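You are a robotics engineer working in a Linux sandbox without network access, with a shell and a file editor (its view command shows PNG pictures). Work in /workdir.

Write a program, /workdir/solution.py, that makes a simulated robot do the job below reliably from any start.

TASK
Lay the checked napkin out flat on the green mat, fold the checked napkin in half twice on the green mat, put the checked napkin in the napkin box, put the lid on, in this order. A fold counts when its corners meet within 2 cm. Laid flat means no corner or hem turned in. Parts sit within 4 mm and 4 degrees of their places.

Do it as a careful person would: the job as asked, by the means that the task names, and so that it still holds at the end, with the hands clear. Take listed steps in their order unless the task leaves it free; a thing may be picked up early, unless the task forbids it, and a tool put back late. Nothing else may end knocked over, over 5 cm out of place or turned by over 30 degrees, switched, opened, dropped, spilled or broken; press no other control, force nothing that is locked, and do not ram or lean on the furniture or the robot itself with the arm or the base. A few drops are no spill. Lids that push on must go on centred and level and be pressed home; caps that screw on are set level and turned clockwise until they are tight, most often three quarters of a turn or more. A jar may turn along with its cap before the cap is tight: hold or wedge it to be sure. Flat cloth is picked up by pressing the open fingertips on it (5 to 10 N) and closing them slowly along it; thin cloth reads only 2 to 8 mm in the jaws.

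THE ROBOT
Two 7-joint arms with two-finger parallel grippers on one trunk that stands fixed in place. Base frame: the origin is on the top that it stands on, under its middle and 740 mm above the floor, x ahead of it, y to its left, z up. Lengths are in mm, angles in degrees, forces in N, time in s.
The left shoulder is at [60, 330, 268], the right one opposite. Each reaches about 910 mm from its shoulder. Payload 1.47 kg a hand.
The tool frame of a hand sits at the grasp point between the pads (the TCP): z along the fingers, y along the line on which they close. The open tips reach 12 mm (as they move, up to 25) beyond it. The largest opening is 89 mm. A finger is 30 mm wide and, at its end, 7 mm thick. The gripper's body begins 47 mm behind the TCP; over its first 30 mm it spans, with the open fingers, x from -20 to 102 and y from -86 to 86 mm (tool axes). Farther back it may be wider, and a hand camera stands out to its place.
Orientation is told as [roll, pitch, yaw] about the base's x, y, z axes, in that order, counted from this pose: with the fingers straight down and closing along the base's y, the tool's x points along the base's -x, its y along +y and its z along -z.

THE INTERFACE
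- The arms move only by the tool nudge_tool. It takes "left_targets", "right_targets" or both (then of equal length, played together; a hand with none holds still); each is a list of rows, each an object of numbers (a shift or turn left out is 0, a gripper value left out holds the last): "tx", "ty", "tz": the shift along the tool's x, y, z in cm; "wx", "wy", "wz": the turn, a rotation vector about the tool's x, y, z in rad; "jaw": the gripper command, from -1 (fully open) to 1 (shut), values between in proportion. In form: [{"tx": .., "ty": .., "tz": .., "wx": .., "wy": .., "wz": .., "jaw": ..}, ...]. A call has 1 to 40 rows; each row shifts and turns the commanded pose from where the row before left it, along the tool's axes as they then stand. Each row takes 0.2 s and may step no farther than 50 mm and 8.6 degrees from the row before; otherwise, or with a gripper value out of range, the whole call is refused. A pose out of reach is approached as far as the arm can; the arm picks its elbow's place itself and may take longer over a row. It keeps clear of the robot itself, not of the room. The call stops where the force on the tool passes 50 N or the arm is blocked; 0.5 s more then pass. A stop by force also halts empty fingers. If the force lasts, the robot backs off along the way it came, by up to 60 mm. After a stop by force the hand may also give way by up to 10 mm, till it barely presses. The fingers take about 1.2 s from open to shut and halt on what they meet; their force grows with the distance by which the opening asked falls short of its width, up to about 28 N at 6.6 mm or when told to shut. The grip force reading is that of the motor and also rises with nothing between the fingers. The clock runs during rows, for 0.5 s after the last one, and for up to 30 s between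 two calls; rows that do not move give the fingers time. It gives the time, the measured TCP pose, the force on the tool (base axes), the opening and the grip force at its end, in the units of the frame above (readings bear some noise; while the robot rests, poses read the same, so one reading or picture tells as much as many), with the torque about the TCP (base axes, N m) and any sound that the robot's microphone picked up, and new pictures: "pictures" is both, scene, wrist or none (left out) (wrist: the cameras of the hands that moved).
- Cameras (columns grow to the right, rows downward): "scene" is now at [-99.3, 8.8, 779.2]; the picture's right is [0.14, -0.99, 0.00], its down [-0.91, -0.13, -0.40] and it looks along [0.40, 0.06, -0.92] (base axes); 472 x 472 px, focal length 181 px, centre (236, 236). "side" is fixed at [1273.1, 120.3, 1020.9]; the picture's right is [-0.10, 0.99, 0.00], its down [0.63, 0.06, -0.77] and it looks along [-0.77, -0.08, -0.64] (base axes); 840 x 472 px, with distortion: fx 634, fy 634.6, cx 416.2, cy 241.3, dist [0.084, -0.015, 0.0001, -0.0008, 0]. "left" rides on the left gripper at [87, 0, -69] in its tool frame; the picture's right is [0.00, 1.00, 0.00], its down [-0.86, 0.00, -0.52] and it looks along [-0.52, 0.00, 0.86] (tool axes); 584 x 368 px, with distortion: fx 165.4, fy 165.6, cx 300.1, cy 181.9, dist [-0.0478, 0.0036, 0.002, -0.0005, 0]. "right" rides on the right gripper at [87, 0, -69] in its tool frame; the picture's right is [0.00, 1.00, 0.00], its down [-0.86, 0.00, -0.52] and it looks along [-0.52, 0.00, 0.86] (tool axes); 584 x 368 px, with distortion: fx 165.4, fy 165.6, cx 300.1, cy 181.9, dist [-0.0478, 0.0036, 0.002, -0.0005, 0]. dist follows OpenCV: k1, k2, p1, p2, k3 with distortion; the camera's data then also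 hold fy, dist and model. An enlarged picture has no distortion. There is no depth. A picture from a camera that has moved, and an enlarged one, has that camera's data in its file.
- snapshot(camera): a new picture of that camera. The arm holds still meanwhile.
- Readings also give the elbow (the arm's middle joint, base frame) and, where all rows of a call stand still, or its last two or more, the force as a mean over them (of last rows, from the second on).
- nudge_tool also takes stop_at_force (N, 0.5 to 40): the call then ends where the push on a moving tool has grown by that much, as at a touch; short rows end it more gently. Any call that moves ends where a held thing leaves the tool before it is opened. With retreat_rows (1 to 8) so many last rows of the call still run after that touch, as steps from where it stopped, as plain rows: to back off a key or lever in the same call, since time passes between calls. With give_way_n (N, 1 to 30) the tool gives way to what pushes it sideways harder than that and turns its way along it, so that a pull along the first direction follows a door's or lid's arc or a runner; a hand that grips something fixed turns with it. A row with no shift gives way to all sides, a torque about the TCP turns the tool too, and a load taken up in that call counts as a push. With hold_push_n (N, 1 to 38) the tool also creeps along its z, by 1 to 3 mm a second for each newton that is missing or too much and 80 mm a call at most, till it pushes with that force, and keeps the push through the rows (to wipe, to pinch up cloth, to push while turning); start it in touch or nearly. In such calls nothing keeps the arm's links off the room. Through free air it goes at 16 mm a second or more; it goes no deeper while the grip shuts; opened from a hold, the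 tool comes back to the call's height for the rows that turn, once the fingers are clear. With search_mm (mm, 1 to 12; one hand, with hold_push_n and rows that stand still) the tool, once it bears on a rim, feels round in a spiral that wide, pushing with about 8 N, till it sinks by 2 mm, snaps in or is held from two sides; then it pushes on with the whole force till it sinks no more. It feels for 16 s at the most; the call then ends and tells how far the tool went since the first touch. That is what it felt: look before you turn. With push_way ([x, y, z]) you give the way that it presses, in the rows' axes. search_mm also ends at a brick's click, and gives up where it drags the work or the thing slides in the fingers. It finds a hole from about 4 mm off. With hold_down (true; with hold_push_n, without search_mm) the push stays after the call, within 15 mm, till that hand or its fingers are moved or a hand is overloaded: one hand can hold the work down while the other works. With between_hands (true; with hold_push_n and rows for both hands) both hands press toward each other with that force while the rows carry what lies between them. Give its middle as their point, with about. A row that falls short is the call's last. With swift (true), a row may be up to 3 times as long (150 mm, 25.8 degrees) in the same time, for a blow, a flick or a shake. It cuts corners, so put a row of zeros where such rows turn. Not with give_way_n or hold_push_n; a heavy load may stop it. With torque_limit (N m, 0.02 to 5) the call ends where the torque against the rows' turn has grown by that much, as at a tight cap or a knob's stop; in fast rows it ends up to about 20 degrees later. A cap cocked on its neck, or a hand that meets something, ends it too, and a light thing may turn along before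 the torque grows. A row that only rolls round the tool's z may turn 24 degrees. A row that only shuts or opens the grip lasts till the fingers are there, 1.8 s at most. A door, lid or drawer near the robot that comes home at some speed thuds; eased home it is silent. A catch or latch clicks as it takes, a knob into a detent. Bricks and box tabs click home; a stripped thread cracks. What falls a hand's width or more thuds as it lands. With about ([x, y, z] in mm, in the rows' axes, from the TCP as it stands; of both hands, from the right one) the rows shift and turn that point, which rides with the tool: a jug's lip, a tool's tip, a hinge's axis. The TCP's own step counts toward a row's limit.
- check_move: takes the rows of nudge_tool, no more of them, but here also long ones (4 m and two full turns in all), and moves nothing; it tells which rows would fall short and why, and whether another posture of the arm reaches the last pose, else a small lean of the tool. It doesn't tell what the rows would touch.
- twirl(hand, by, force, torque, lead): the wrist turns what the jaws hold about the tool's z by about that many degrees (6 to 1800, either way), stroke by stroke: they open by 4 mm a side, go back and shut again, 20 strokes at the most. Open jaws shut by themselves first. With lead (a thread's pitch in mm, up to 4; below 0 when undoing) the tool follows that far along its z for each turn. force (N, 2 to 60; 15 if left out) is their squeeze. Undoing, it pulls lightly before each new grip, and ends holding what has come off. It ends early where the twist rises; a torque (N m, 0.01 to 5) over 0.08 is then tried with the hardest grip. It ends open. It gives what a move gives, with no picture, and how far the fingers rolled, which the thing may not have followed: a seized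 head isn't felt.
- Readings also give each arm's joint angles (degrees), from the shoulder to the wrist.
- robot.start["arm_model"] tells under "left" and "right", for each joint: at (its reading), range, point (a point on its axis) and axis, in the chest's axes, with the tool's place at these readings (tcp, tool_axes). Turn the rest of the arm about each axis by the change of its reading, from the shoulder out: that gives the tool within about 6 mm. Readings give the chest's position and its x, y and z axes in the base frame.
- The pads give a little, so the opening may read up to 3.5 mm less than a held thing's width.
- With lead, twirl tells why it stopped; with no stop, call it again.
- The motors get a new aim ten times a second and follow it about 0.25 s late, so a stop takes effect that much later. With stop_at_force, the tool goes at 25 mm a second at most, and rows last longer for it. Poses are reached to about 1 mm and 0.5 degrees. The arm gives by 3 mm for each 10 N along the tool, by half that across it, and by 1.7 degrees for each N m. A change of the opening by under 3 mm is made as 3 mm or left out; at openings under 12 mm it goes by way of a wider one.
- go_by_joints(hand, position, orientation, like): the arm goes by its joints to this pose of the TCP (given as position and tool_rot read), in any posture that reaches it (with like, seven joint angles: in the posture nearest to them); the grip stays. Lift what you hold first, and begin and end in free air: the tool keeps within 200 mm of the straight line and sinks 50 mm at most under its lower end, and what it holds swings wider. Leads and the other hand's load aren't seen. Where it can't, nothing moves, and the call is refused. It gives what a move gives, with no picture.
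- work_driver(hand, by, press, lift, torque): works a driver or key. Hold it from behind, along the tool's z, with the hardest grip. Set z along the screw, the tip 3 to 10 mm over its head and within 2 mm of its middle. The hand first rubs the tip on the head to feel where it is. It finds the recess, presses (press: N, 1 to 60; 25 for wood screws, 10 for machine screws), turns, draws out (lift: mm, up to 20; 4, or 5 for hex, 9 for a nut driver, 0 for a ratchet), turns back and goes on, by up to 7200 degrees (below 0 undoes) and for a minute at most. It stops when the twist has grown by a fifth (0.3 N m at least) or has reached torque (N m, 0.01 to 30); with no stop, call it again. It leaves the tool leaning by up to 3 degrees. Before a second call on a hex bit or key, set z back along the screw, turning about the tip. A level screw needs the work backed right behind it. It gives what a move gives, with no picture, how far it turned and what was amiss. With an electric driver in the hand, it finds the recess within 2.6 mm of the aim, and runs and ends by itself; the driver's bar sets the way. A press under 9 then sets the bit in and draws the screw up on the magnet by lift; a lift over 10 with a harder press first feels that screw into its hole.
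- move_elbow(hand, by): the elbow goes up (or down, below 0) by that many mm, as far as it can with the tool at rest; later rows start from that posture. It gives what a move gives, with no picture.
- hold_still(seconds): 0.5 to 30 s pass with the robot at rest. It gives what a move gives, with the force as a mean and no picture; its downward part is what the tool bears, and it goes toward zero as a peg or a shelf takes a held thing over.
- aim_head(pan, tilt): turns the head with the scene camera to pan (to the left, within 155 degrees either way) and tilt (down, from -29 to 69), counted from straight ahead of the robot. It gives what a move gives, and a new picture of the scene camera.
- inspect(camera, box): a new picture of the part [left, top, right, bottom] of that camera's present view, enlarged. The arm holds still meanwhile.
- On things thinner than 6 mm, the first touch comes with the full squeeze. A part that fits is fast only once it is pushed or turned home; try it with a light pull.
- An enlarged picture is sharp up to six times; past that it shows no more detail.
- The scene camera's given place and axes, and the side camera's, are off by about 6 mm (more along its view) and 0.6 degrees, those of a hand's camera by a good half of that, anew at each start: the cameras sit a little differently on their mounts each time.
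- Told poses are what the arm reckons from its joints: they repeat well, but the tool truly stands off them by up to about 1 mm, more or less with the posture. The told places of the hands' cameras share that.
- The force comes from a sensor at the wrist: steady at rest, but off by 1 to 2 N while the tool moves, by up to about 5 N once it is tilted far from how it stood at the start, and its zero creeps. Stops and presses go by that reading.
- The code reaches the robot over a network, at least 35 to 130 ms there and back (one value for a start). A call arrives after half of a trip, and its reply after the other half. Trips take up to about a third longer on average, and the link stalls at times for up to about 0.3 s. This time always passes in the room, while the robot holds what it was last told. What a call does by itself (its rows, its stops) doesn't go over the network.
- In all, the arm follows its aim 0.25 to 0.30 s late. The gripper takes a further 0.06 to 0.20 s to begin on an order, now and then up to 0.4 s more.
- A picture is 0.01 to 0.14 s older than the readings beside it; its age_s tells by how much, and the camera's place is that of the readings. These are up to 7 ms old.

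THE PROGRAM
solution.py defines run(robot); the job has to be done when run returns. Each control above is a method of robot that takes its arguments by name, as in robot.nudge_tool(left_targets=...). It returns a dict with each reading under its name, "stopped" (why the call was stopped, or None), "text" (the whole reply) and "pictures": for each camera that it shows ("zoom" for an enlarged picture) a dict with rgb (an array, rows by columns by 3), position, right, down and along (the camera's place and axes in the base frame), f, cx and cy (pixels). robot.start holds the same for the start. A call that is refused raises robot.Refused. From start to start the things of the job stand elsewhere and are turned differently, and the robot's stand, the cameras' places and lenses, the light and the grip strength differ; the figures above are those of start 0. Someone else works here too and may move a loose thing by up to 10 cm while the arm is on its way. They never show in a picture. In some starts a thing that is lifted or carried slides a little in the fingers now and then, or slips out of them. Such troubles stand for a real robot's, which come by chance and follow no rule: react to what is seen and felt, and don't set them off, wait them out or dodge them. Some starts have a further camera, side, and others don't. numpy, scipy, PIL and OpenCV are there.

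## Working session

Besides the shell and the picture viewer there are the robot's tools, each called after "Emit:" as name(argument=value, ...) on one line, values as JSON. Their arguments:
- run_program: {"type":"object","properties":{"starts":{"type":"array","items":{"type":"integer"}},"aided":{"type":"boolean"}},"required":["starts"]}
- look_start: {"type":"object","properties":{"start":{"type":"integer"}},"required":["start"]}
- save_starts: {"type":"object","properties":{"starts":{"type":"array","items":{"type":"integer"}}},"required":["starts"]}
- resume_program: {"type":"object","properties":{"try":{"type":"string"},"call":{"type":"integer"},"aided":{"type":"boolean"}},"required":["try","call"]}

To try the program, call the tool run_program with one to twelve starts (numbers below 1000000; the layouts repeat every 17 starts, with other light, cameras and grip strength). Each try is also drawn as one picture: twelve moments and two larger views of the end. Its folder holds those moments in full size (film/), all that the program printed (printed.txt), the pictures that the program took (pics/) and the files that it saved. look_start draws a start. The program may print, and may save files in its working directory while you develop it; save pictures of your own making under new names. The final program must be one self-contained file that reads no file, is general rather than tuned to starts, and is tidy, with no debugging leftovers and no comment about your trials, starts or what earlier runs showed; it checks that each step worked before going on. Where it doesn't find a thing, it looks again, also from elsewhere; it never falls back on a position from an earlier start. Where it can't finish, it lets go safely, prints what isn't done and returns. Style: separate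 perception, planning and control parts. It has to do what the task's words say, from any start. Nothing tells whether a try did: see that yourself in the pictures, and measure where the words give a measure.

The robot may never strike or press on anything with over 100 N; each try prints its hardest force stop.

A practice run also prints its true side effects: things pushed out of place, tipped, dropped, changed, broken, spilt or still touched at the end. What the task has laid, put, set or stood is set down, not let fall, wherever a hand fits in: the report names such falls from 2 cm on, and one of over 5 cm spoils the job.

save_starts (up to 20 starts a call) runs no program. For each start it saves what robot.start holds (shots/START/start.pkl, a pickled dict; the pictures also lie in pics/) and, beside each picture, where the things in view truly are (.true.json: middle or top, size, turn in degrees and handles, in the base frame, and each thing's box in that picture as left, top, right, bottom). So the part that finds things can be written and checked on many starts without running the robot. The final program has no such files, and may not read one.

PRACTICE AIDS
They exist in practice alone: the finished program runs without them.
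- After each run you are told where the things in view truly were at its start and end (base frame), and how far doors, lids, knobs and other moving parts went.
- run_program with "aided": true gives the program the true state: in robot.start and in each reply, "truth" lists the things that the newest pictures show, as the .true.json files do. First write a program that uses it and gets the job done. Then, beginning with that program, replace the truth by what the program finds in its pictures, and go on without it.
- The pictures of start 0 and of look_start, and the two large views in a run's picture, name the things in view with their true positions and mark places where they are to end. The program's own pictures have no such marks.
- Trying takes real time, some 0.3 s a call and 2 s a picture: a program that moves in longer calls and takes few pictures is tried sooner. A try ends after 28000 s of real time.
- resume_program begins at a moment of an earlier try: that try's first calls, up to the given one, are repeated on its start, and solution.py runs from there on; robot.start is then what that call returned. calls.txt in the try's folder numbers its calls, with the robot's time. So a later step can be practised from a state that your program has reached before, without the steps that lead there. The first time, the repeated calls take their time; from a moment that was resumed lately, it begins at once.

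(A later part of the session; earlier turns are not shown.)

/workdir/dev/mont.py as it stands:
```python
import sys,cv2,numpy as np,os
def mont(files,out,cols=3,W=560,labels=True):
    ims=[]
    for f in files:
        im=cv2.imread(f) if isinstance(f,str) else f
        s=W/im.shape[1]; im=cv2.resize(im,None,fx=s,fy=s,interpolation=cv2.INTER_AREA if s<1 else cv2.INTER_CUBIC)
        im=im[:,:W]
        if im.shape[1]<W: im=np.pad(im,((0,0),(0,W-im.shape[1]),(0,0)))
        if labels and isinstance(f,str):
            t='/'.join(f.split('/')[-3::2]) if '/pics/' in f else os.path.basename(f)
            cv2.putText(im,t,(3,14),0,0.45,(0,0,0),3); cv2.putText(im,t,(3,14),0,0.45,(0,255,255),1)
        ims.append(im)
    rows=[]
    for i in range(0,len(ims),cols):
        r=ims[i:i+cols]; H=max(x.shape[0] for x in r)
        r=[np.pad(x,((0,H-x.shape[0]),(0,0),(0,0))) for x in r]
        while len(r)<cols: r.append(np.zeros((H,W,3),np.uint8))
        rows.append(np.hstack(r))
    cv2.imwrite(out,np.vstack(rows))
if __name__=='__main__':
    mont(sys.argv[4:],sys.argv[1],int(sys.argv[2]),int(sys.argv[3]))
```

```bash
cd /workdir; cat src/a_base.py src/c_plan.py
```

```text
"""Lays a napkin out flat, folds it twice, puts it in its box and puts the lid on.

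The file has five parts: geometry, perception, planning, control and the job itself.
Lengths are in mm, angles in degrees, forces in N; places are in the robot's base frame.
"""
import itertools
from dataclasses import dataclass, field, replace

import cv2
import numpy as np
from scipy.optimize import least_squares
from scipy.spatial.transform import Rotation

HANDS = ('left', 'right')
SHOULDER = {'left': np.array([60., 330.]), 'right': np.array([60., -330.])}
UP = np.array([0., 0., 1.])


class Setback(Exception):
    """A step did not work out; it may be tried again after a new look."""


class GiveUp(Exception):
    """The job cannot be finished."""


# ======================================================================================
# Geometry
# ======================================================================================

def length(v):
    return float(np.linalg.norm(v))


def unit(v):
    return np.asarray(v, float) / max(length(v), 1e-9)


def heading(v):
    return float(np.degrees(np.arctan2(v[1], v[0])))


def way(angle):
    return np.array([np.cos(np.radians(angle)), np.sin(np.radians(angle))])


def left_of(v):
    return np.array([-v[1], v[0]])


def wrap(angle, period=360):
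    return (angle + period / 2) % period - period / 2


def turned(v, angle):
    c, s = way(angle)
    return np.asarray(v) @ np.array([[c, s], [-s, c]])


def normal_toward(along, toward):
    """The unit normal of a direction, on the side that `toward` points to."""
    normal = left_of(unit(along))
    return normal if normal @ toward >= 0 else -normal


def at_height(xy, z):
    xy = np.asarray(xy, float)
    return np.concatenate([xy, np.full(xy.shape[:-1] + (1,), float(z))], -1)


def distance_to_segment(points, a, b):
    share = np.clip((points - a) @ (b - a) / max((b - a) @ (b - a), 1e-9), 0, 1)
    return np.linalg.norm(points - a - np.multiply.outer(share, b - a), axis=-1)


def fit_line(points):
    """A point on the line through the points, its way from first to last, and the scatter."""
    middle = points.mean(0)
    along = np.linalg.svd(points - middle, full_matrices=False)[2][0]
    along = along if along @ (points[-1] - points[0]) >= 0 else -along
    return middle, along, float(np.std((points - middle) @ left_of(along)))


def crossing(point_a, way_a, point_b, way_b):
    steps = np.linalg.lstsq(np.stack([way_a, -way_b], 1), point_b - point_a, rcond=None)[0]
    return point_a + steps[0] * way_a


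def gap_between(a, b):
    """How far two convex polygons are apart at least; below zero where they overlap."""
    normals = [left_of(unit(q - p)) for shape in (a, b) for p, q in zip(shape, np.roll(shape, 1, 0))]
    return max(max((a @ n).min() - (b @ n).max(), (b @ n).min() - (a @ n).max()) for n in normals)


@dataclass
class Block:
    """An upright square block: the box, or the lid without its bow."""
    centre: np.ndarray
    yaw: float
    side: float
    top: float
    foot: float = 0.

    def corners(self):
        return self.centre + np.array([way(self.yaw + 45 + 90 * k) for k in range(4)]) * self.side / 2 ** .5

    def vertices(self):
        return np.vstack([at_height(self.corners(), self.foot), at_height(self.corners(), self.top)])


# ======================================================================================
# Planning
# ======================================================================================
# A pose is [x, y, z, yaw, lean about x, lean about y] of a TCP. Its yaw is not wrapped, so
# that it also tells how far the wrist is wound. A stance is a dict of poses by hand.

TIP = 24.5             # how far nearly shut fingertips reach beyond the TCP
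FREE_HEIGHT = 110.     # a TCP this high clears everything on the table
INSET = 17.            # from a side hem to the middle of a finger
DEEP, SHALLOW = 39., 15.    # from the held hem to the middle of a pinch
BITE = 32.             # from the crease of the folded napkin to the inner fingers that take it
SCOOP_LEAN = 2.5
NARROW_GAP = 121.      # the least distance between the hands when their cameras point outward
PACKED_RUN = 150.      # from the wall behind the packed napkin to the fingers on its crease
NEARLY_FLAT = 0.75     # the share of the napkin's area from which its four edges are taken to be in sight
REST = {'left': np.array([300., 480., 260., -180., 0., 0.]),
        'right': np.array([300., -480., 260., -180., 0., 0.])}


def pose_at(xy, z, yaw, lean=(0., 0.)):
    return np.array([xy[0], xy[1], z, yaw, lean[0], lean[1]], float)


def finger_reach(opening):
    """How far the fingertips reach beyond the TCP; they swing on links."""
    return np.sqrt(53.4 ** 2 - (opening / 2 - 9) ** 2) - 27.9


def shifted(pose, xy=(0., 0.), z=0.):
    return pose + np.array([xy[0], xy[1], z, 0, 0, 0])


def raised(pose, z=FREE_HEIGHT):
    return shifted(pose, z=max(z - pose[2], 0))


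def lifted(stance, z):
    return {hand: shifted(pose, z=z) for hand, pose in stance.items()}


def tool_axes(pose):
    turn = Rotation.from_rotvec([*pose[4:], 0], degrees=True) * Rotation.from_euler('z', pose[3], degrees=True)
    return turn.as_matrix() @ np.diag([-1., 1., -1.])


def easy_yaw(hand, xy):
    """The yaw at which the wrist is in the middle of its range."""
    return heading(np.asarray(xy[:2]) - SHOULDER[hand]) - 180


def yaws_closing_along(hand, xy, direction):
    yaw = easy_yaw(hand, xy)
    yaw += wrap(heading(direction) - 90 - yaw, 180)
    return [yaw, yaw - 180, yaw + 180]


def wrist_of(pose):
    return pose[:3] + 282 * np.array([np.radians(pose[5]), -np.radians(pose[4]), 1])


def arm_slack(hand, pose):
    """How far a pose is from the arm's limits of reach and wrist turn; below zero beyond them."""
    reach = 720 - length(wrist_of(pose) - [*SHOULDER[hand], 268])
    from_base = length(pose[:2] - SHOULDER[hand]) - np.interp(pose[2], (100, 280), (200, 170))
    twist = 152 - abs(pose[3] - easy_yaw(hand, pose))
    return min(reach, from_base, twist, pose[0] - np.interp(pose[2], (100, 250), (140, 85)))


def forearm_points(hand, pose):
    shoulder, wrist = np.array([*SHOULDER[hand], 268]), wrist_of(pose)
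    span, along = min(length(wrist - shoulder), 728), unit(wrist - shoulder)
    ahead = (298 ** 2 + span ** 2 - 431 ** 2) / (2 * span)
    elbow = shoulder + ahead * along + np.sqrt(max(298 ** 2 - ahead ** 2, 0)) * unit(UP - along[2] * along)
    return np.vstack([np.linspace(elbow, wrist, 10), np.linspace(wrist, pose[:3], 6)[1:-1]])


def hand_footprint(pose):
    return pose[:2] + turned(np.array([[45., 90.], [-125., 90.], [-125., -90.], [45., -90.]]), pose[3])


def pair_slack(stance):
    """How much room the two arms and hands leave each other."""
    left, right = (forearm_points(hand, stance[hand]) for hand in HANDS)
    arms = np.linalg.norm(left[:, None] - right, axis=-1).min() - 105
    if length(stance['left'][:2] - stance['right'][:2]) > 400:
        return arms
    return min(arms, gap_between(*(hand_footprint(stance[hand]) for hand in HANDS)) - 10)


def slack(stances):
    """The least room along a list of stances."""
    least = np.inf
    for stance in stances:
        least = min([least] + [arm_slack(hand, pose) for hand, pose in stance.items()])
        if len(stance) == 2 and least >= 0:
            least = min(least, pair_slack(stance))
        if least < 0:
            break
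    return least


def parted(stance):
    """A stance with the hands drawn away from each other."""
    apart = 70 * unit((stance['left'] - stance['right'])[:2])
    return {hand: hover_pose(hand, pose[:2] + sign * apart, pose[2], pose[3])
            for (hand, pose), sign in zip(stance.items(), (1, -1))}


def swing(start, end):
    """Stances that take each hand from one pose to another on an arc round its arm's base."""
    def polar(hand, pose):
        offset = pose[:2] - SHOULDER[hand]
        return np.array([length(offset), heading(offset), *pose[2:]])

    def between(share):
        mixed = {hand: (1 - share) * polar(hand, start[hand]) + share * polar(hand, end[hand]) for hand in HANDS}
        return {hand: np.array([*SHOULDER[hand] + p[0] * way(p[1]), *p[2:]]) for hand, p in mixed.items()}

    rates = [100 * (between(a)[hand] - between(b)[hand]) for hand in HANDS for a, b in ((0, 0.01), (0.99, 1))]
    count = int(max(max(length(rate[:3]) / 48, length(rate[3:]) / 8.3) for rate in rates)) + 1
    return [between((k + 1) / count) for k in range(count)]


def plan_travel(now, goal):
    """Stances that take both hands through free air to a goal without meeting."""
    def path(stops):
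        return [start] + [stance for a, b in zip([start] + stops, stops + [end]) for stance in swing(a, b)]

    def room(stances):
        return min(map(pair_slack, stances))

    start, end = ({hand: raised(stance[hand]) for hand in HANDS} for stance in (now, goal))
    detours = ([[]] + [[{**start, hand: end[hand]}] for hand in HANDS]
               + [[{**end, hand: REST[hand]}] for hand in HANDS] + [[REST]])
    routes = [before + detour + after for detour in detours
              for before in ([], [parted(start)]) for after in ([], [parted(end)])]
    enough = min(5, pair_slack(start) - 1, pair_slack(end) - 1)
    best = next((p for p in map(path, routes) if room(p) >= enough), None) or max(map(path, routes), key=room)
    return best[:-1] + [end, goal][:1 + any(goal[hand][2] < FREE_HEIGHT for hand in HANDS)]


def work_centre(mat):
    """The place on the mat where both hands work best."""
    return np.clip([390., 0.], mat.centre - [45, 80], mat.centre + [45, 80])


def survey_pose(centre):
    return pose_at(centre - [70, 0], 370, -180, (0, -12))


def hover_pose(hand, xy, z, yaw=None):
    """A pose over a place, drawn toward or away from the arm's base as far as its reach needs."""
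    offset = np.maximum(xy, [150, -np.inf]) - SHOULDER[hand]
    radius = np.clip(length(offset), 215, np.sqrt(712 ** 2 - (z + 14) ** 2))
    return pose_at(SHOULDER[hand] + radius * unit(offset), z, easy_yaw(hand, xy) if yaw is None else yaw)


# ----- box and lid --------------------------------------------------------------------

def base_footprints():
    return [shoulder + 75 * np.array([way(a) for a in range(0, 360, 30)]) for shoulder in SHOULDER.values()]


def plan_route(block, goal, obstacles, mat):
    """Places that lead a block to its goal past the obstacles, the goal last; None if there is no way."""
    obstacles = obstacles + base_footprints()
    allowed = [min(8, gap_between(block.corners(), o) - 2, gap_between(goal.corners(), o) - 2) for o in obstacles]
    middle = (block.centre + goal.centre) / 2
    detours = [[]] + [[replace(block, centre=middle + [dx, dy], yaw=yaw)]
                      for dx, dy in sorted(itertools.product(range(-180, 181, 60), repeat=2), key=length)
                      for yaw in (goal.yaw, block.yaw) if mat.low[0] < middle[0] + dx < mat.high[0] - 60]
    for detour in detours:
        stops = [block, *detour, goal]
        places = [replace(block, centre=a.centre + share * (b.centre - a.centre), yaw=a.yaw + share * (b.yaw - a.yaw))
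                  for a, b in zip(stops, stops[1:]) for share in np.linspace(0, 1, 9)[1:]]
        if all(gap_between(place.corners(), o) >= least for place in places for o, least in zip(obstacles, allowed)):
            return places
    return None


def riding_pose(pose, block, place):
    """Where a hand that holds a block goes when the block goes to another place."""
    turn = place.yaw - block.yaw
    return pose_at(place.centre + turned(pose[:2] - block.centre, turn), pose[2], pose[3] + turn)


def carried(block, grip, pose):
    """Where a block is once the hand that took it at `grip` has gone to `pose`."""
    turn = pose[3] - grip[3]
    return replace(block, centre=pose[:2] + turned(block.centre - grip[:2], turn), yaw=block.yaw + turn)


def grips_on(name, block, hand):
    """The poses in which a hand can take the box by a wall or the lid by its bow."""
    for k in range(4):
        outward = way(block.yaw + 90 * k)
        xy = block.centre + (name == 'box') * outward * (BOX.side / 2 - 1.5)
        for yaw in yaws_closing_along(hand, xy, outward):
            yield pose_at(xy, 40 if name == 'box' else LID.top + 25, yaw)


def plan_carry(name, block, route, hand, cloth=None):
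    """The poses of a hand that carries a block along a route, the grip first; None if it cannot."""
    def worth(poses):
        room = min(slack([{hand: pose} for pose in poses + [raised(poses[0]), raised(poses[-1])]]), 60)
        if cloth is not None and room > 0 and name == 'box':
            room *= np.clip(np.linalg.norm(cloth.outline - poses[0][:2], axis=1).min() / 60, 0.01, 1)
        return room

    best = max(([grip] + [riding_pose(grip, block, place) for place in route]
                for grip in grips_on(name, block, hand)), key=worth)
    return best if worth(best) > 0 else None


def parking_places(name, block, mat, obstacles):
    """Free places beside the work for the box or the lid, the best first."""
    side = 1 if name == 'box' else -1
    far = max(side * work_centre(mat)[1] + 385, side * block.centre[1])
    places = [replace(block, centre=np.array([x, side * y]), yaw=block.yaw - wrap(block.yaw, 90))
              for x in np.arange(mat.high[0] - 90, mat.low[0] + 100, -20) for y in np.arange(far, far - 130, -20)]
    places = [place for place in places if all(gap_between(place.corners(), thing) > 10 for thing in obstacles)
              and min(gap_between(place.corners(), base) for base in base_footprints()) > 70]
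    return sorted(places, key=lambda place: length(place.centre - block.centre) - 5 * side * place.centre[1])


def intruders(seen, known, mat):
    """Those of the blocks in sight that have come nearer to the work than they were."""
    def distance(block):
        return abs(block.centre[1] - work_centre(mat)[1])

    return {name: block for name, block in seen.items() if distance(block) < min(distance(known[name]), 385) - 35}


def plan_capping(lid, box, hand):
    """The grip on the lid and the place on the box that a hand can bring it to; None if it cannot."""
    def room(option):
        grip, seat = option
        end = riding_pose(grip, lid, seat)
        stances = [{hand: pose} for pose in (grip, raised(grip), end, raised(end, 150))]
        return min(slack(stances), 60) - 0.1 * abs(seat.yaw - lid.yaw)

    yaw = lid.yaw + wrap(box.yaw - lid.yaw, 90)
    seats = [replace(lid, centre=box.centre, yaw=yaw + turn) for turn in (0, 90, -90)]
    best = max(itertools.product(grips_on('lid', lid, hand), seats), key=room)
    return best if room(best) > 5 else None


def plan_lid_route(lid, seat, box, obstacles, mat):
    """Places that lead the lid to its seat, each with its height: low until it comes to the box."""
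    places = [lid] + (plan_route(lid, seat, obstacles, mat) or [seat])
    near = [gap_between(place.corners(), box.corners()) < 15 for place in places]
< truncated lines 362-446 >
...f cloth.follows_checks(points[k] + 22 * sign * left_of(run), points[k + 10] - points[k - 10]) < 0.1:
            return points[k]
    return points[np.argmax((points[:end] - points[0]) @ run)]


def hem_holds(cloth, last):
    """Holds along a hem that runs out from a clear corner, the most promising first."""
    found = []
    for corner, sign in itertools.product([c for c in cloth.corners if c.clear], (1, -1)):
        end = hem_end(cloth, corner, sign)
        other = min(cloth.corners, key=lambda c: length(c.place - end))
        end, quality = (other.place, other.quality) if length(other.place - end) < 20 else (end, 0)
        reach = length(end - corner.place)
        whole = other.clear and quality > 0 and reach > NAPKIN - 22
        if reach > 0.62 * NAPKIN and cloth.share > 0.33:
            hold = replace(edge_hold(corner.place, end, cloth.centre, SHALLOW), width=NAPKIN)
            if not whole or cloth.share < 0.62:
                hold = loose_hold(cloth, [p + (DEEP - SHALLOW) * hold.inward for p in hold.places], hold.inward)
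            found.append((2 * reach / NAPKIN + corner.quality + quality + whole - reuse(hold, last), hold))
    return [hold for _, hold in sorted(found, key=lambda item: -item[0])]


def pair_holds(cloth):
    """Holds on two clear corners that are near enough to each other to share a hem."""
    pairs = itertools.combinations([corner for corner in cloth.corners if corner.clear], 2)
    return [loose_hold(cloth, [corner.place + 30 * corner.inward for corner in (a, b)],
                       normal_toward(b.place - a.place, a.inward + b.inward), depth=21)
            for a, b in sorted(pairs, key=lambda pair: -pair[0].quality - pair[1].quality)
            if 120 < length(a.place - b.place) < NAPKIN + 10]


def far_ends(cloth):
    points = cloth.outline[::2]
    apart = np.linalg.norm(points[:, None] - points, axis=-1)
    return points[list(np.unravel_index(apart.argmax(), apart.shape))]


def diagonal_holds(cloth):
    """Holds on both ends of a napkin that is drawn out along its diagonal; they lay it as a triangle."""
    a, b = far_ends(cloth)
    along = unit(b - a)
    return [loose_hold(cloth, [a + 40 * along, b - 40 * along], side * normal_toward(along, cloth.centre - a),
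                       width=min(length(b - a) + 44, 414)) for side in (1, -1) if length(b - a) > 1.1 * NAPKIN]


def triangle_holds(cloth, depth):
    """Holds on one end of a triangle and on its apex, far enough in to catch the top layer alone."""
    ends = far_ends(cloth)
    heights = np.abs((cloth.outline - ends[0]) @ left_of(unit(ends[1] - ends[0])))
    if length(ends[1] - ends[0]) < 1.1 * NAPKIN or heights.max() < 135 or not 0.36 < cloth.share < 0.7:
        return []
    apex = cloth.outline[heights.argmax()]
    if cloth.share * NAPKIN ** 2 > 0.78 * heights.max() * length(ends[1] - ends[0]):
        return []
    inside = apex + depth * (unit(ends[0] - apex) + unit(ends[1] - apex))
    edges = [edge_hold(apex, end, cloth.centre, DEEP) for end in sorted(ends, key=lambda e: -length(e - apex))]
    return [loose_hold(cloth, [inside, edge.places[1]], edge.inward) for edge in edges]


def tip_holds(cloth, clear, last):
    """Holds for one hand on the clear corners, or on the other tips of the outline; those that trailed first."""
    def promise(corner):
        trailed = last is not None and (corner.place - cloth.centre) @ last.course < 0
        return corner.quality + length(corner.place - cloth.centre) / 150 + 0.5 * trailed

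    tips = sorted((corner for corner in cloth.corners if corner.clear == clear), key=promise, reverse=True)
    ways = [tip.inward if clear else unit(tip.inward + unit(cloth.centre - tip.place)) for tip in tips]
    return [loose_hold(cloth, [tip.place + (29 if clear else 36) * inward], inward) for tip, inward in zip(tips, ways)]


def is_free(places, blocks):
    """Whether fingers that come down on the places keep clear of the box's walls and of the lid."""
    def outside(block):
        return np.abs(turned(places - block.centre, -block.yaw)).max(-1) - block.side / 2

    return (np.abs(outside(blocks['box'])) > 38) & (outside(blocks['lid']) > 38)


def heap_hold(cloth, blocks):
    depth = cv2.distanceTransform(cloth.mask.astype(np.uint8), cv2.DIST_L2, 5) * is_free(cloth.top.xy, blocks)
    place = cloth.top.xy[np.unravel_index(depth.argmax(), depth.shape)]
    return Hold('heap', [place], cloth.along_checks(place, way(90)))


def unfolding_holds(cloth, blocks, history):
    """The holds worth trying on a napkin that is not yet flat, the best first, given the lays so far."""
    last = history[-1] if history else None
    kinds = [lay.hold.kind for lay in history]
    tries = len(list(itertools.takewhile('loose'.__eq__, reversed(kinds))))
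    holds = square_holds(cloth, last) if cloth.share > NEARLY_FLAT else []
    if kinds[-1:] in (['tip'], ['heap']):
        holds += pair_holds(cloth) + diagonal_holds(cloth) + hem_holds(cloth, last)
    elif tries < 5:
        holds += triangle_holds(cloth, 38 + 12 * min(tries, 3)) + hem_holds(cloth, last)
    heap, tips = [heap_hold(cloth, blocks)], tip_holds(cloth, False, last)
    holds += tip_holds(cloth, True, last) + (tips + heap if history else heap + tips)
    return [hold for hold in holds if is_free(np.array(hold.places), blocks).all()]


def halving_hold(cloth, a, b, inward):
    """The hold on both ends of a line along which the napkin is to be folded."""
    along, inset = unit(b - a), min(INSET, (length(b - a) - NARROW_GAP) / 2)
    places = [cloth.between_stripes(place, left_of(along)) for place in (a + inset * along, b - inset * along)]
    return Hold('middle', places, normal_toward(places[1] - places[0], inward), 0, length(b - a))


def halving_holds(cloth):
    """The holds on the two lines that halve the napkin, each for either half to come out on top."""
    corners = cloth_corners(cloth)
    middles = (corners + np.roll(corners, -1, 0)) / 2
    return [halving_hold(cloth, middles[k - 1], middles[k - 3], corners.mean(0) - middles[k]) for k in range(4)]


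# ----- moves with the napkin ----------------------------------------------------------

@dataclass
class Grasp:
    """Which hand takes which place of a hold, and at what yaw."""
    hold: Hold
    yaws: dict

    @property
    def middle(self):
        return np.mean(self.hold.places, 0)

    @property
    def gap(self):
        return length(self.hold.places[0] - self.hold.places[-1])

    @property
    def start(self):
        return self.stance(self.middle, 0)

    def stance(self, middle, height, turn=0., gap=None):
        """The stance with the fingertips at a height and the hold's middle over a place."""
        scale = gap / self.gap if gap else 1
        return {hand: pose_at(middle + scale * turned(place - self.middle, turn), height + TIP, yaw + turn)
                for (hand, yaw), place in zip(self.yaws.items(), self.hold.places)}

    def moved(self, shift):
        return Grasp(replace(self.hold, places=[place + shift for place in self.hold.places]), self.yaws)

    def pinning(self, opening):
        """The stance in which the inner fingers stand on the places and the outer ones are a little lower."""
        lean = left_of(-SCOOP_LEAN * self.hold.inward)
        height = finger_reach(opening) - TIP - opening / 2 * np.radians(SCOOP_LEAN)
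        stance = self.stance(self.middle - self.hold.inward * opening / 2, height)
        return {hand: pose_at(pose, pose[2], pose[3], lean) for hand, pose in stance.items()}

    def lift(self, middle, height, turn):
        """Stances that lift the napkin and bring it, turned, over another place."""
        return [self.stance(self.middle + share * (middle - self.middle), 70 + share ** .6 * (height - 70), share * turn)
                for share in np.linspace(0, 1, 7)]


def grasps_for(hold):
    """Every way to put hands on a hold."""
    closing = hold.closing or [hold.inward] * len(hold.places)
    for hands in itertools.permutations(HANDS, len(hold.places)):
        for yaws in itertools.product(*map(yaws_closing_along, hands, hold.places, closing)):
            grasp = Grasp(hold, dict(zip(hands, yaws)))
            if slack([grasp.start, lifted(grasp.start, FREE_HEIGHT)]) >= 0:
                yield grasp


@dataclass
class Lay:
    """How the hands lay the napkin down: turned by `turn`, along `course`, counted from `origin`."""
    grasp: Grasp
    turn: float
    course: np.ndarray
    origin: np.ndarray
    profile: list

    @property
    def hold(self):
        return self.grasp.hold

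    def stances(self, gap=None):
        return [self.grasp.stance(self.origin + run * self.course, height, self.turn, gap)
                for run, height in self.profile]

    def lift(self):
        run, height = self.profile[0]
        return self.grasp.lift(self.origin + run * self.course, height, self.turn)


def feasible(options, stances_of):
    """Of lays with their costs, those that the arms have room for: the cheapest for each grasp and course."""
    given = set()
    for _, lay in sorted(options, key=lambda option: option[0]):
        key = (id(lay.grasp), *lay.course)
        if key not in given and slack(stances_of(lay)) > 3 and slack(lay.lift()) >= 0:
            given.add(key)
            yield lay


def plan_hang(hold, mat):
    """Lifts a hold high with one hand and trails the cloth out across the mat."""
    profile = [(-450, 425), (-435, 385), (-350, 330), (-200, 190), (-50, 45), (0, 12)]
    options = []
    for grasp, side, dx in itertools.product(grasps_for(hold), (1, -1), (0, 40, -40)):
        course = way(90 * side)
        origin = np.clip(work_centre(mat) + [dx, 0] + 200 * course, mat.low + 50, mat.high - 50)
        turn = wrap(heading(-course) - heading(hold.inward))
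        options.append((abs(dx) + 0.1 * abs(turn) + 30 * (side < 0), Lay(grasp, turn, course, origin, profile)))
    return feasible(options, Lay.stances)


def plan_spread(hold, mat):
    """Lifts a hold with both hands and lays the napkin out by trailing it; the origin is where they let go."""
    diagonal = hold.width > NAPKIN
    drop = (260 if diagonal else NAPKIN) - hold.depth
    ending = ([(-65, 30), (-30, 5), (-25, 3)] if hold.kind == 'hem' else [(-35, 42), (8, hold.depth - 4), (-10, 7)])
    middles = [np.clip(work_centre(mat) + shift, mat.centre - [55, 115], mat.centre + [55, 115])
               for shift in ((0, 0), (-50, 0), (50, 30), (-50, -60), (0, 60), (50, 90))]
    options = []
    for grasp, course, spare in itertools.product(grasps_for(hold), (180, 0, 90, -90), (65, 25, -15)):
        turn = wrap(course + 180 - heading(hold.inward))
        travel = drop + spare + 10
        profile = [(-travel, drop + 17), (12 - travel, drop - 13), (-0.55 * travel, 0.56 * drop)] + ending
        for rank, middle in enumerate(middles):
            lay = Lay(grasp, turn, way(course), middle + (NAPKIN / 2 - hold.depth) * way(course), profile)
            cost = 0.2 * abs(turn) + (150 if diagonal else 25) * abs(way(course)[1]) + 3 * rank - spare
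            options.append((cost, lay))
    return feasible(options, lambda lay: lay.stances(hold.width - 2 * INSET))


def plan_unfolding(holds, mat):
    for hold in holds:
        yield from itertools.islice((plan_spread if len(hold.places) == 2 else plan_hang)(hold, mat), 2)


def facing(xy):
    """The heading across which two hands stand side by side over a place with their wrists wound alike."""
    return (easy_yaw('left', xy + [0, 60]) + easy_yaw('right', xy - [0, 60])) / 2 + 180


def plan_fold(holds, mat, blocks, place, courses):
    """Lifts the napkin by a halving line and trails both halves down; the origin is where the crease comes to lie."""
    profile = [(-235, 178), (-228, 140), (-190, 110), (-120, 65), (-55, 25), (-20, 8), (-14, 4)]
    best = np.clip(place, mat.low + 105, mat.high - 105)
    options = []
    for rank, hold in enumerate(holds):
        outline = np.array([[1, 1], [1, -1], [-1, -1], [-1, 1]]) * [NAPKIN / 4, hold.width / 2]
        for grasp, shift, course in itertools.product(
                grasps_for(hold), itertools.product((0, -25, 25, -50, -85), (0, -35, 35, -70)), courses):
            middle = best + shift
            course += facing(middle)
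            lay = Lay(grasp, wrap(course + 180 - heading(hold.inward)), way(course), middle + NAPKIN / 4 * way(course), profile)
            trail = middle + turned(outline * [1.5, 1] - [NAPKIN / 8, 0], course)
            if (mat.margin(middle + turned(outline, course)) > 15
                    and min(gap_between(trail, block.corners()) for block in blocks.values()) > 15):
                options.append((10 * rank + 0.3 * length(shift) + 0.1 * abs(lay.turn), lay))
    return feasible(options, Lay.stances)


def first_folds(cloth, mat, blocks):
    return plan_fold(halving_holds(cloth), mat, blocks, (410., 0.), (90, -90))


def second_folds(cloth, toward_crease, mat, blocks):
    """The lays across the first fold, which leave room for the box; their holds begin at its crease."""
    holds = sorted(halving_holds(cloth), key=lambda hold: hold.width)[:2]
    holds = [replace(hold, places=sorted(hold.places, key=lambda place: -place @ toward_crease)) for hold in holds]
    return plan_fold(holds, mat, blocks, (400., -110.), (180,))


def crease_hold(cloth, toward_crease):
    """The hold for two hands side by side on the last crease."""
    hold = min(edge_holds(cloth, BITE), key=lambda edge: edge.inward @ toward_crease)
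    middle, half = np.mean(hold.places, 0), unit(hold.places[1] - hold.places[0]) * (NARROW_GAP / 2 + 0.1)
    return replace(hold, places=[middle - half, middle + half])


def plan_packing(hold, box):
    """Lifts the folded napkin by its crease and draws it over a wall into the box; the origin is that wall."""
    profile = [(-30, 190), (-25, 150), (40, 125), (80, 98), (100, 55), (118, 24), (PACKED_RUN, 13)]
    options = []
    for grasp, k in itertools.product(grasps_for(hold), range(4)):
        course = way(box.yaw + 90 * k)
        turn = wrap(heading(-course) - heading(hold.inward))
        options.append((abs(turn), Lay(grasp, turn, course, box.centre - BOX_INSIDE / 2 * course, profile)))
    return feasible(options, Lay.stances)


def packing_places(cloth, hold, box, mat):
    """Places for the box beside the folded napkin at which both hands can fill it, the best first."""
    napkin, options = outer_square(cloth), []
    for shift in itertools.product(range(-90, 61, 25), range(200, 300, 15)):
        centre = cloth.centre + shift
        place = replace(box, centre=centre, yaw=box.yaw + wrap(facing(centre) - box.yaw, 90))
        if gap_between(place.corners(), napkin) > 30 and place.corners()[:, 0].max() < mat.high[0] + 25:
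            lay = next(plan_packing(hold, place), None)
            options += [(length(shift) - 5 * slack(lay.stances()), place)] if lay else []
    return [place for _, place in sorted(options, key=lambda option: option[0])]
```

```bash
cd /workdir; cat dev/hook.py dev/x39.py dev/rel.sh dev/many.sh
```

```text
# ---- development hook (not in the final program) ----
import time as _time, pickle as _pickle, glob as _glob, traceback as _tb, os as _os
np.set_printoptions(precision=1, suppress=True, linewidth=220)
class _Dev:
    def __init__(s): s.f=open('log.txt','a',buffering=1); s.n=0; s.k=0; s.t0=_time.time(); s.truth={}; s.clock=0; s.base=0
    def note(s,*a): print('  NOTE',*[round(float(x),1) if isinstance(x,(float,np.floating)) else x for x in a],file=s.f)
    def show(s,cloth,marks=None,text=''):
        t=cloth.top; im=np.ascontiguousarray(np.clip(t.rgb,0,255).astype(np.uint8)[::-1,::-1,::-1]); H,W=im.shape[:2]
        px=lambda p:(int(round(W-1-(p[1]-t.low[1])/t.step)),int(round(H-1-(p[0]-t.low[0])/t.step)))
        if marks is None: s.k+=1; s.cloth=cloth
        for c in cloth.corners:
            if c.quality>0.15: cv2.putText(im,'%d'%(c.quality*100),px(c.place-c.inward*24+[-6,14]),0,0.6,(0,0,255) if c.quality>0.4 else (255,0,0),2)
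        for p in (marks if marks is not None else []): cv2.drawMarker(im,px(p),(0,0,0),cv2.MARKER_CROSS,16,2)
        for p in s.truth.get('checked napkin',{}).get('own_corners',[]): cv2.circle(im,px(p),3,(255,255,0),1)
        cv2.putText(im,f'call {s.n+s.base} '+text,(4,H-8),0,0.6,(255,255,255),2)
        cv2.imwrite(f'top_{s.k:02d}.png',im)
        if text: s.note('plan',text)
    def plan(s,lay):
        s.show(s.cloth,lay.hold.places,f"{lay.hold.kind} w{lay.hold.width:.0f} {''.join(h[0] for h in lay.grasp.yaws)} t{lay.turn:.0f} c{heading(lay.course):.0f} {lay.profile[0][0]:.0f}")
    def save(s,view,tag): cv2.imwrite(f'peek_{s.n+s.base:04d}_{tag}.png',view.picture['rgb'][:,:,::-1])
    def stage(s,job,name,extra=None):
        if s.clock>MAXCLOCK and name=='unfold': raise GiveUp('dev time cap')
        st={k:v for k,v in job.__dict__.items() if k not in('arms','eyes')}; st['extra']=extra
        st['history']=[(l.hold.__dict__,l.grasp.yaws,l.turn,l.course,l.origin,l.profile) for l in job.history]
        st['blocks']={k:dict(v.__dict__) for k,v in job.blocks.items()}; st['homes']={k:dict(v.__dict__) for k,v in job.homes.items()}; st['mat']=dict(job.mat.__dict__)
        _pickle.dump((s.clock,st,job.eyes.mounts,job.arms.aim),open(f'state_{s.n+s.base:04d}.pkl','wb')); s.note('STAGE',name,'call',s.n+s.base)
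    def restore(s,job,folder):
        clock=job.arms.readings['clock']; best=None
        for f in sorted(_glob.glob(f'/workdir/runs/{folder}/state_*.pkl')):
            d=_pickle.load(open(f,'rb'))
            if d[0]<=clock+0.3: best=d; s.base=int(f[-8:-4])
        c,st,mounts,aim=best; job.__dict__.update(st); job.eyes.mounts=mounts
        job.blocks={k:Block(**v) for k,v in st['blocks'].items()}; job.homes={k:Block(**v) for k,v in st.get('homes',{}).items()}; job.mat=Mat(**st['mat'])
        job.history=[Lay(Grasp(Hold(**{k:v for k,v in a.items() if k in Hold.__dataclass_fields__}),y),*r) for a,y,*r in st.get('history',[])]
        s.note('restored',c,clock)
    def peek(s,arms,tag,on=True,box=(210,130,390,270)):
        if PEEK and on:
            for h in HANDS:
                d=arms.call('inspect',camera=h,box=list(box)); cv2.imwrite(f'peek_{s.n+s.base:04d}_{tag}_{h[0]}.png',d['pictures']['zoom']['rgb'][:,:,::-1])
    def corners(s,job,lay,tag):
        hands=list(lay.grasp.yaws)
        if PEEK and tag not in('before','end'):
            for h in (hands if tag=='pinched' else hands[-1:]):
                d=job.arms.call('inspect',camera=h,box=[110,50,490,310]); cv2.imwrite(f'peek_{s.n+s.base:04d}_{tag}_{h[0]}.png',d['pictures']['zoom']['rgb'][:,:,::-1])
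        if 'checked napkin' not in s.truth: return
        C=np.array(s.truth['checked napkin']['own_corners'],float)
        o,c=(lay.grasp.middle,lay.hold.inward) if tag in('before','pinched','tent') else (lay.origin,-lay.course)
        if tag=='before':
            u=(C[:,:2]-o)@c; v=(C[:,:2]-o)@left_of(c); s.order=np.lexsort((v,u>u.mean())) if len(hands)==2 else np.arange(4)
        C=C[s.order]; s.note('REL',tag,np.round(np.c_[(C[:,:2]-o)@c,(C[:,:2]-o)@left_of(c),C[:,2]]).astype(int).tolist())
        if tag=='end':
            D=np.linalg.norm(C[:,None]-C,axis=-1); s.note('RESULT',np.round(np.sort(D[np.triu_indices(4,1)])).astype(int).tolist(),'top',s.truth['checked napkin']['top_z'])
    def wrap(s,robot):
        dev=s
        class Proxy:
            start=robot.start; Refused=robot.Refused
            def __getattr__(p,name):
                def f(**k):
                    d=getattr(robot,name)(**k); dev.n+=1; dev.clock=d.get('clock',dev.clock)
                    opts={a:b for a,b in k.items() if 'targets' not in a}; rows=len(k.get('left_targets') or k.get('right_targets') or [])
                    hs=[h for h in HANDS if h+'_targets' in k and name!='check_move']
                    print(f"[{dev.n+dev.base} {_time.time()-dev.t0:.0f}s c{dev.clock}] {name[:5]} {rows or ''} {opts or ''}",*[f"{h[0]}:{np.array(d[h+'_position'])} {np.array(d[h+'_tool_rot'])} F{d[h+'_force']} M{d[h+'_moment']} o{d[h+'_opening']} g{d[h+'_gripper_force']:.0f} j{[round(x) for x in d[h+'_joint angles'][2::2]]}" for h in hs],file=dev.f)
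                    for l in d['text'].split('\n'):
                        if not l.startswith(('left_','right_','clock','chest','head ')) and 'times; it has' not in l and 'joints allow' not in l and l!='taken' and 'stops so far' not in l: print('    !',l,file=dev.f)
                    for t in d.get('truth') or []:
                        if 'centre' in t and d.get('pictures') and 'shirt' not in t['name']:
                            old=dev.truth.get(t['name']); dev.truth[t['name']]=t
                            if 'own_corners' in t:
                                if old is None or old['own_corners']!=t['own_corners']:
                                    C=np.array(t['own_corners']); D=np.linalg.norm(C[:,None]-C,axis=-1)
                                    print('  TRUE napkin',C.astype(int).tolist(),'open',t['lies_open'],'top',t['top_z'],'d',np.round(D[[0,1,2,3,0,1],[1,2,3,0,2,3]]).astype(int).tolist(),file=dev.f)
                            elif old is None or (old['centre'],old['yaw'])!=(t['centre'],t['yaw']): print('  TRUE',t['name'],t['centre'],t['yaw'],'tilt',t.get('tilt'),t.get('foot_top_z'),file=dev.f)
                    return d
                return f
        return Proxy()
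DEV=_Dev(); PEEK=True; MAXCLOCK=430
_run=run
def run(robot):
    try: (experiment if 'experiment' in globals() else _run)(DEV.wrap(robot))
    except Exception: DEV.note('EXCEPTION',_tb.format_exc()); print(_tb.format_exc()[-600:])

X0={0:363.1,1:400.4,2:426.8,3:380.6,4:336.1,5:350.9,6:435.9,7:359.4,8:428.4,9:363.8,10:436.8,11:372.8,12:387.8,13:348.1,14:373.3,15:345.5,16:359.8}
MAXCLOCK=330
_if=is_folded
def spread(n):
    C=np.array(DEV.truth['checked napkin']['own_corners'],float); D=np.linalg.norm(C[:,None]-C,axis=-1); return np.sort(D[np.triu_indices(4,1)])[1 if n==1 else 5]
def is_folded(cloth,times):
    DEV.note('INFO is_folded',_if(cloth,times)); return spread(times)<45
def relay(job,cloth,toward):
    Q=cloth_corners(cloth); k=int(np.argmax([(Q[k]+Q[k-3])@toward for k in range(4)])); a,b=Q[k],Q[k-3]
    h=edge_hold(a,b,Q.mean(0),BITE); m=np.mean(h.places,0); u=unit(b-a); h=replace(h,places=[m-u*60.6,m+u*60.6])
    lay=job.approach(plan_fold([h],job.mat,job.blocks,(0,180)),BITE+10)
    DEV.corners(job,lay,'before'); job.arms.scoop(lay.grasp); DEV.corners(job,lay,'pinched')
    cloth=job.hang_and_lay(lay); DEV.corners(job,lay,'end'); DEV.stage(job,'relaid',lay.course); _if(cloth,2)
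    return cloth,lay.course
def plan_kite(cloth,toward_crease,box):
    Q=cloth_corners(cloth); C=np.array(DEV.truth['checked napkin']['own_corners'],float)[:,:2].mean(0)
    M=max(Q,key=lambda q:length(q-C)); d=unit(Q.mean(0)-M)
    hold=Hold('hem',[M+40*d],d,40.)
    profile=[(-125,215),(-122,182),(-95,160),(-40,115),(20,62),(62,24),(76,13)]
    options=[]
    for grasp,k in itertools.product(grasps_for(hold),range(4)):
        course=way(box.yaw+45+90*k); turn=wrap(heading(-course)-heading(d))
        lay=Lay(grasp,turn,course,box.centre,profile); options.append((abs(turn)-min(slack(lay.stances()),40),lay))
    return feasible(options,Lay.stances)
def experiment(robot):
    global plan_packing
    S=min(X0,key=lambda s:abs(X0[s]-robot.start['left_position'][0]))
    job=Job(robot); job.clear_mat()
    try: cloth=job.lay_flat()
    except GiveUp:
        cloth=job.survey()
        if cloth.share<0.88: return
    DEV.stage(job,'flat')
    cloth,toward=job.fold_once(cloth); cloth,toward=job.fold_again(cloth,toward)
    if S in (1,2,5,8,10,13,16):
        cloth,toward=relay(job,cloth,toward)
        if spread(2)>45: return
    if S%2: plan_packing=plan_kite
    DEV.note('INFO packing','kite' if S%2 else 'middle')
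    job.pack(cloth,toward)
#!/bin/bash
cd /workdir; r=$1; shift; for s in "$@"; do echo "=== $s"; sed -n '/STAGE flat/,$p' runs/${r}_start$s/log.txt | grep -E "NOTE (REL|RESULT|SETB|plan|FOLD|PACK|INFO)" | grep -vE "${SKIP:-zzzz}" | sed 's/  NOTE //; s/, /,/g; s/REL //' | cut -c1-150; done
#!/bin/bash
cd /workdir; date; F=""
for r in "$@"; do d=$(ls -d runs/$r*); echo "== $d"; grep -E -A12 "NOTE EXC" $d/log.txt | tail -4; grep -E "NOTE (REL|PROBE|RESULT|SETB|squee|FOLD|PACK|flat|INFO)|^    ! .*(fall short|stopped)" $d/log.txt | sed 's/  NOTE //; s/, /,/g; s/REL //' | cut -c1-150; F="$F $(ls -tr $d/top_* $d/peek_* | grep -E "${PICK:-.}" | tail -${COLS:-5})"; done
python3 dev/mont.py v/m.png ${COLS:-5} ${TILE:-380} $F
```

```bash
cd /workdir; sed -n 250,342p src/c_plan.py; grep -n "def \|^class " src/b_see.py; sed -n '/^def is_folded/,$p' src/b_see.py
```

```text
def plan_lid_route(lid, seat, box, obstacles, mat):
    """Places that lead the lid to its seat, each with its height: low until it comes to the box."""
    places = [lid] + (plan_route(lid, seat, obstacles, mat) or [seat])
    near = [gap_between(place.corners(), box.corners()) < 15 for place in places]
    return [(place, BOX.top + 7 if any(near[:k + 2]) else 8) for k, place in enumerate(places)]


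def relay_places(lid, box, mat):
    """Places on the mat, clear of the box, where both hands reach the lid; the best first."""
    places = [replace(lid, centre=np.array([x, y], float), yaw=lid.yaw - wrap(lid.yaw, 90))
              for x in range(230, 480, 30) for y in range(-260, 0, 20)]
    places = [place for place in places if gap_between(place.corners(), box.corners()) > 30]
    return sorted(places, key=lambda place: length(place.centre - [max(330, mat.low[0] + 110), -60]))


# ----- holds on the napkin ------------------------------------------------------------

@dataclass
class Hold:
    """Places on the napkin, one for each hand that is to take it, and the way from them into the cloth.

    Its kind is 'hem' for the very edge, 'loose' for two places farther in, 'tip' for one hand on a
    tip of the outline and 'heap' for one hand on the top of a heap.
    """
    kind: str
    places: list
    inward: np.ndarray
    depth: float = DEEP                 # how far they lie from the edge
    width: float = NAPKIN               # the most cloth that there can be along that edge
    closing: list = None                # the lines on which the fingers shut, if not the inward one


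def edge_hold(a, b, toward, depth):
    along = unit(b - a)
    inward = normal_toward(along, toward - a)
    places = [a + INSET * along + depth * inward, b - INSET * along + depth * inward]
    return Hold('hem', places, inward, depth, length(b - a))


def edge_holds(cloth, depth):
    """The holds on the four edges of a napkin that lies square, in the order of `outer_square`."""
    corners = cloth_corners(cloth)
    return [edge_hold(a, b, corners.mean(0), depth) for a, b in zip(corners, np.roll(corners, -1, 0))]


def onto_cloth(cloth, place, line):
    """The nearest place where a pinch along a line has both fingers on the cloth."""
    for _, dx, dy in sorted((np.hypot(dx, dy), dx, dy) for dx in range(-48, 49, 4) for dy in range(-48, 49, 4)):
        if cloth.covers([place + [dx, dy] + step * line for step in (-16, 0, 16)]).all():
            return place + [dx, dy]
    return place


def loose_hold(cloth, places, inward, depth=DEEP, width=NAPKIN):
    """A hold near the places whose pinches run with the checks, since the cloth hardly buckles aslant."""
    closing = [cloth.along_checks(place, inward) for place in places]
    places = [onto_cloth(cloth, place, line) for place, line in zip(places, closing)]
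    if len(places) == 1:
        return Hold('tip', places, inward, depth, width, closing)
    return Hold('loose', places, normal_toward(places[1] - places[0], inward), depth, width, closing)


def reuse(hold, last):
    """From 1 for a hold on the edge that was let go last to -1 for one on the edge that trailed."""
    return 0 if last is None or len(last.hold.places) == 1 else float(-last.course @ hold.inward)


def square_holds(cloth, last):
    """Holds on the hems of a nearly flat napkin. A turned-in edge is left to hang, since a pinch would fix it."""
    short = shortfalls(cloth, outer_square(cloth))
    wear = 6 if last is not None and last.hold.kind == 'hem' else 25
    flaws = [(short[k] + short[k - 3] + 2 * max(NAPKIN - 4 - hold.width, 0) + wear * reuse(hold, last), hold)
             for k, hold in enumerate(edge_holds(cloth, SHALLOW))]
    return [replace(hold, width=NAPKIN) for _, hold in sorted(flaws, key=lambda item: item[0])]


def hem_end(cloth, corner, sign):
    """Where the hem that leaves a corner, ahead or back along the outline, is lost from sight."""
    points = cloth.along_outline(corner.index, 0, sign * (NAPKIN + 40))
    end, lag = 25, 14
    while end < len(points) - 1:
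        run = unit(points[end] - points[0])
        if (unit(points[end] - points[end - lag]) @ run < np.cos(np.radians(38))
                or length(points[end] - points[0]) > NAPKIN + 8):
            break
        end += 1
    run = unit(points[end - lag] - points[0])
    for k in range(50, end - 35, 20):
        if cloth.follows_checks(points[k] + 22 * sign * left_of(run), points[k + 10] - points[k - 10]) < 0.1:
            return points[k]
    return points[np.argmax((points[:end] - points[0]) @ run)]


14:class View:
17:    def __init__(self, picture, mount=np.zeros(6)):
23:    def project(self, points):
35:    def colours(self, pixels):
42:class TopView:
45:    def __init__(self, view, low, high, z=0., step=1.):
52:    def places(self, contour):
55:    def inside(self, polygon):
59:    def read(self, layer, places):
65:def greenness(rgb):
69:def blueness(rgb):
73:def warmth(rgb):
77:def is_blue(rgb):
81:def is_green(rgb):
85:def tidy(mask, operation, size):
90:def largest_contour(mask):
101:class Mat:
106:    def centre(self):
109:    def margin(self, points):
114:def find_mat(view):
125:def find_blocks(view):
150:def has_ribbon(top, centre, yaw):
162:def block_edges(view, block, reach):
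190:def blue_step(view, pixel, normal, reach):
206:def edge_misfit(view, block, finds):
213:def fit_block(pictures, block, mount, calibrate=False, reaches=(30, 12, 5, 3)):
218:    def unpack(x):
222:    def misfit(x):
240:def find_clutter(view, mat, block):
266:class Corner:
276:    def inward(self):
280:    def clear(self):
285:class Cloth:
294:    def share(self):
299:    def centre(self):
302:    def along_outline(self, index, start, stop):
307:    def covers(self, places):
310:    def run_to_edge(self, starts, direction):
316:    def corner_near(self, place, inward_a, inward_b, leeway=20):
324:    def weave_at(self, place, radius=30):
328:    def follows_checks(self, place, along):
332:    def along_checks(self, place, along):
336:    def between_stripes(self, place, across):
345:def cloth_mask(top, mat):
365:def find_cloth(view, mat, z=1., window=None):
376:def even_outline(points):
385:def weave_of(top, mask):
394:def find_corners(cloth):
414:def outer_square(cloth):
431:def cloth_corners(cloth):
437:def side_lengths(corners):
441:def straying(cloth, corners):
447:def shortfalls(cloth, corners):
452:def unevenness(cloth):
461:def is_folded(cloth, times):
469:def lies_in_box(view, box):
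def is_folded(cloth, times):
    """Whether the outline is that of the napkin folded in half once or twice, with its edges meeting."""
    corners = outer_square(cloth)
    DEV.note('FOLD', times, side_lengths(corners), straying(cloth, corners), shortfalls(cloth, corners))
    excess = np.sort(side_lengths(corners)) - NAPKIN / np.array([2, 2, times, times])
    return -16 < excess.min() and excess.max() < 24 and excess.mean() < 14 and straying(cloth, corners) < 15


def lies_in_box(view, box):
    """Whether the twice folded napkin lies on the floor of the box, seen from above."""
    top = TopView(view, box.centre - 150, box.centre + 150, box.top)
    warm = top.inside(replace(box, side=BOX_INSIDE + 2).corners()) & (warmth(top.rgb) > -0.02)
    contour = largest_contour(tidy(warm, cv2.MORPH_OPEN, 7))
    if contour is None:
        return False
    outline = turned(top.places(contour) - box.centre, -box.yaw).astype(np.float32)
    scale = (view.origin[2] - 8) / (view.origin[2] - box.top)
    size = scale * np.array(cv2.minAreaRect(outline)[1])
    filled = scale ** 2 * cv2.contourArea(outline) / max(size.prod(), 1)
    DEV.note('PACK', size, round(filled, 2).__repr__(), np.abs(outline).max())
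    return np.abs(outline).max() < BOX_INSIDE / 2 - 1 and size.min() > 135 and size.max() < 184 and filled > 0.8
```

```bash
cd /workdir; for r in 058 059 061; do d=$(ls -d runs/$r*); echo "== $d"; grep -E "NOTE (REL|PROBE|RESULT|SETB|INFO)" $d/log.txt | sed 's/  NOTE //; s/, /,/g; s/REL //' | cut -c1-150; done; cat dev/variants.txt
```

```text
== runs/058_start8
INFO variant 039_start8,probe=1
before [[-156,73,1],[-155,75,1],[159,79,4],[160,80,3]]
INFO probe 110 0
INFO probe 100 0
INFO probe 90 0
INFO probe 80 0
INFO probe 70 3
INFO M 1.7
tent [[-139,50,2],[-149,52,1],[144,48,5],[157,47,6]]
INFO straddle 2.1
INFO openings [1.7,2.1]
pinched [[-103,86,1],[-146,70,1],[138,65,6],[158,63,6]]
hang [[227,53,47],[193,-12,1],[244,20,20],[276,-45,-39]]
landed [[131,67,3],[106,-28,1],[169,46,1],[235,-35,5]]
end [[132,66,4],[106,-28,1],[169,45,1],[235,-36,6]]
RESULT [43,96,98,105,130,146] top 36.0
== runs/059_start8
INFO variant 039_start8,a,deep=20,alpha=0,beta=10,l2=0,out=0,H=45,tips=10
before [[-156,73,1],[-155,75,1],[159,79,4],[160,80,3]]
INFO M 2.3
tent [[-141,51,2],[-143,55,1],[143,52,4],[150,54,3]]
INFO straddle 3.6
INFO openings [2.3,2.7]
pinched [[-107,89,2],[-117,89,1],[109,85,3],[118,87,3]]
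hang [[229,92,52],[240,92,39],[249,89,51],[251,93,39]]
landed [[129,105,6],[145,101,3],[130,103,7],[146,107,7]]
== runs/061_start8
INFO variant 039_start8,a,along=82,tips=18,op=30,beta=12,l2=3
before [[-156,74,1],[-155,76,1],[159,78,4],[160,79,3]]
INFO M 2.3
tent [[-135,53,2],[-138,58,1],[140,46,4],[147,48,4]]
INFO straddle 2.7
INFO openings [2.3,2.7]
pinched [[-115,88,2],[-122,91,1],[113,85,4],[121,87,3]]
hang [[228,82,44],[230,88,35],[244,87,46],[246,91,34]]
```

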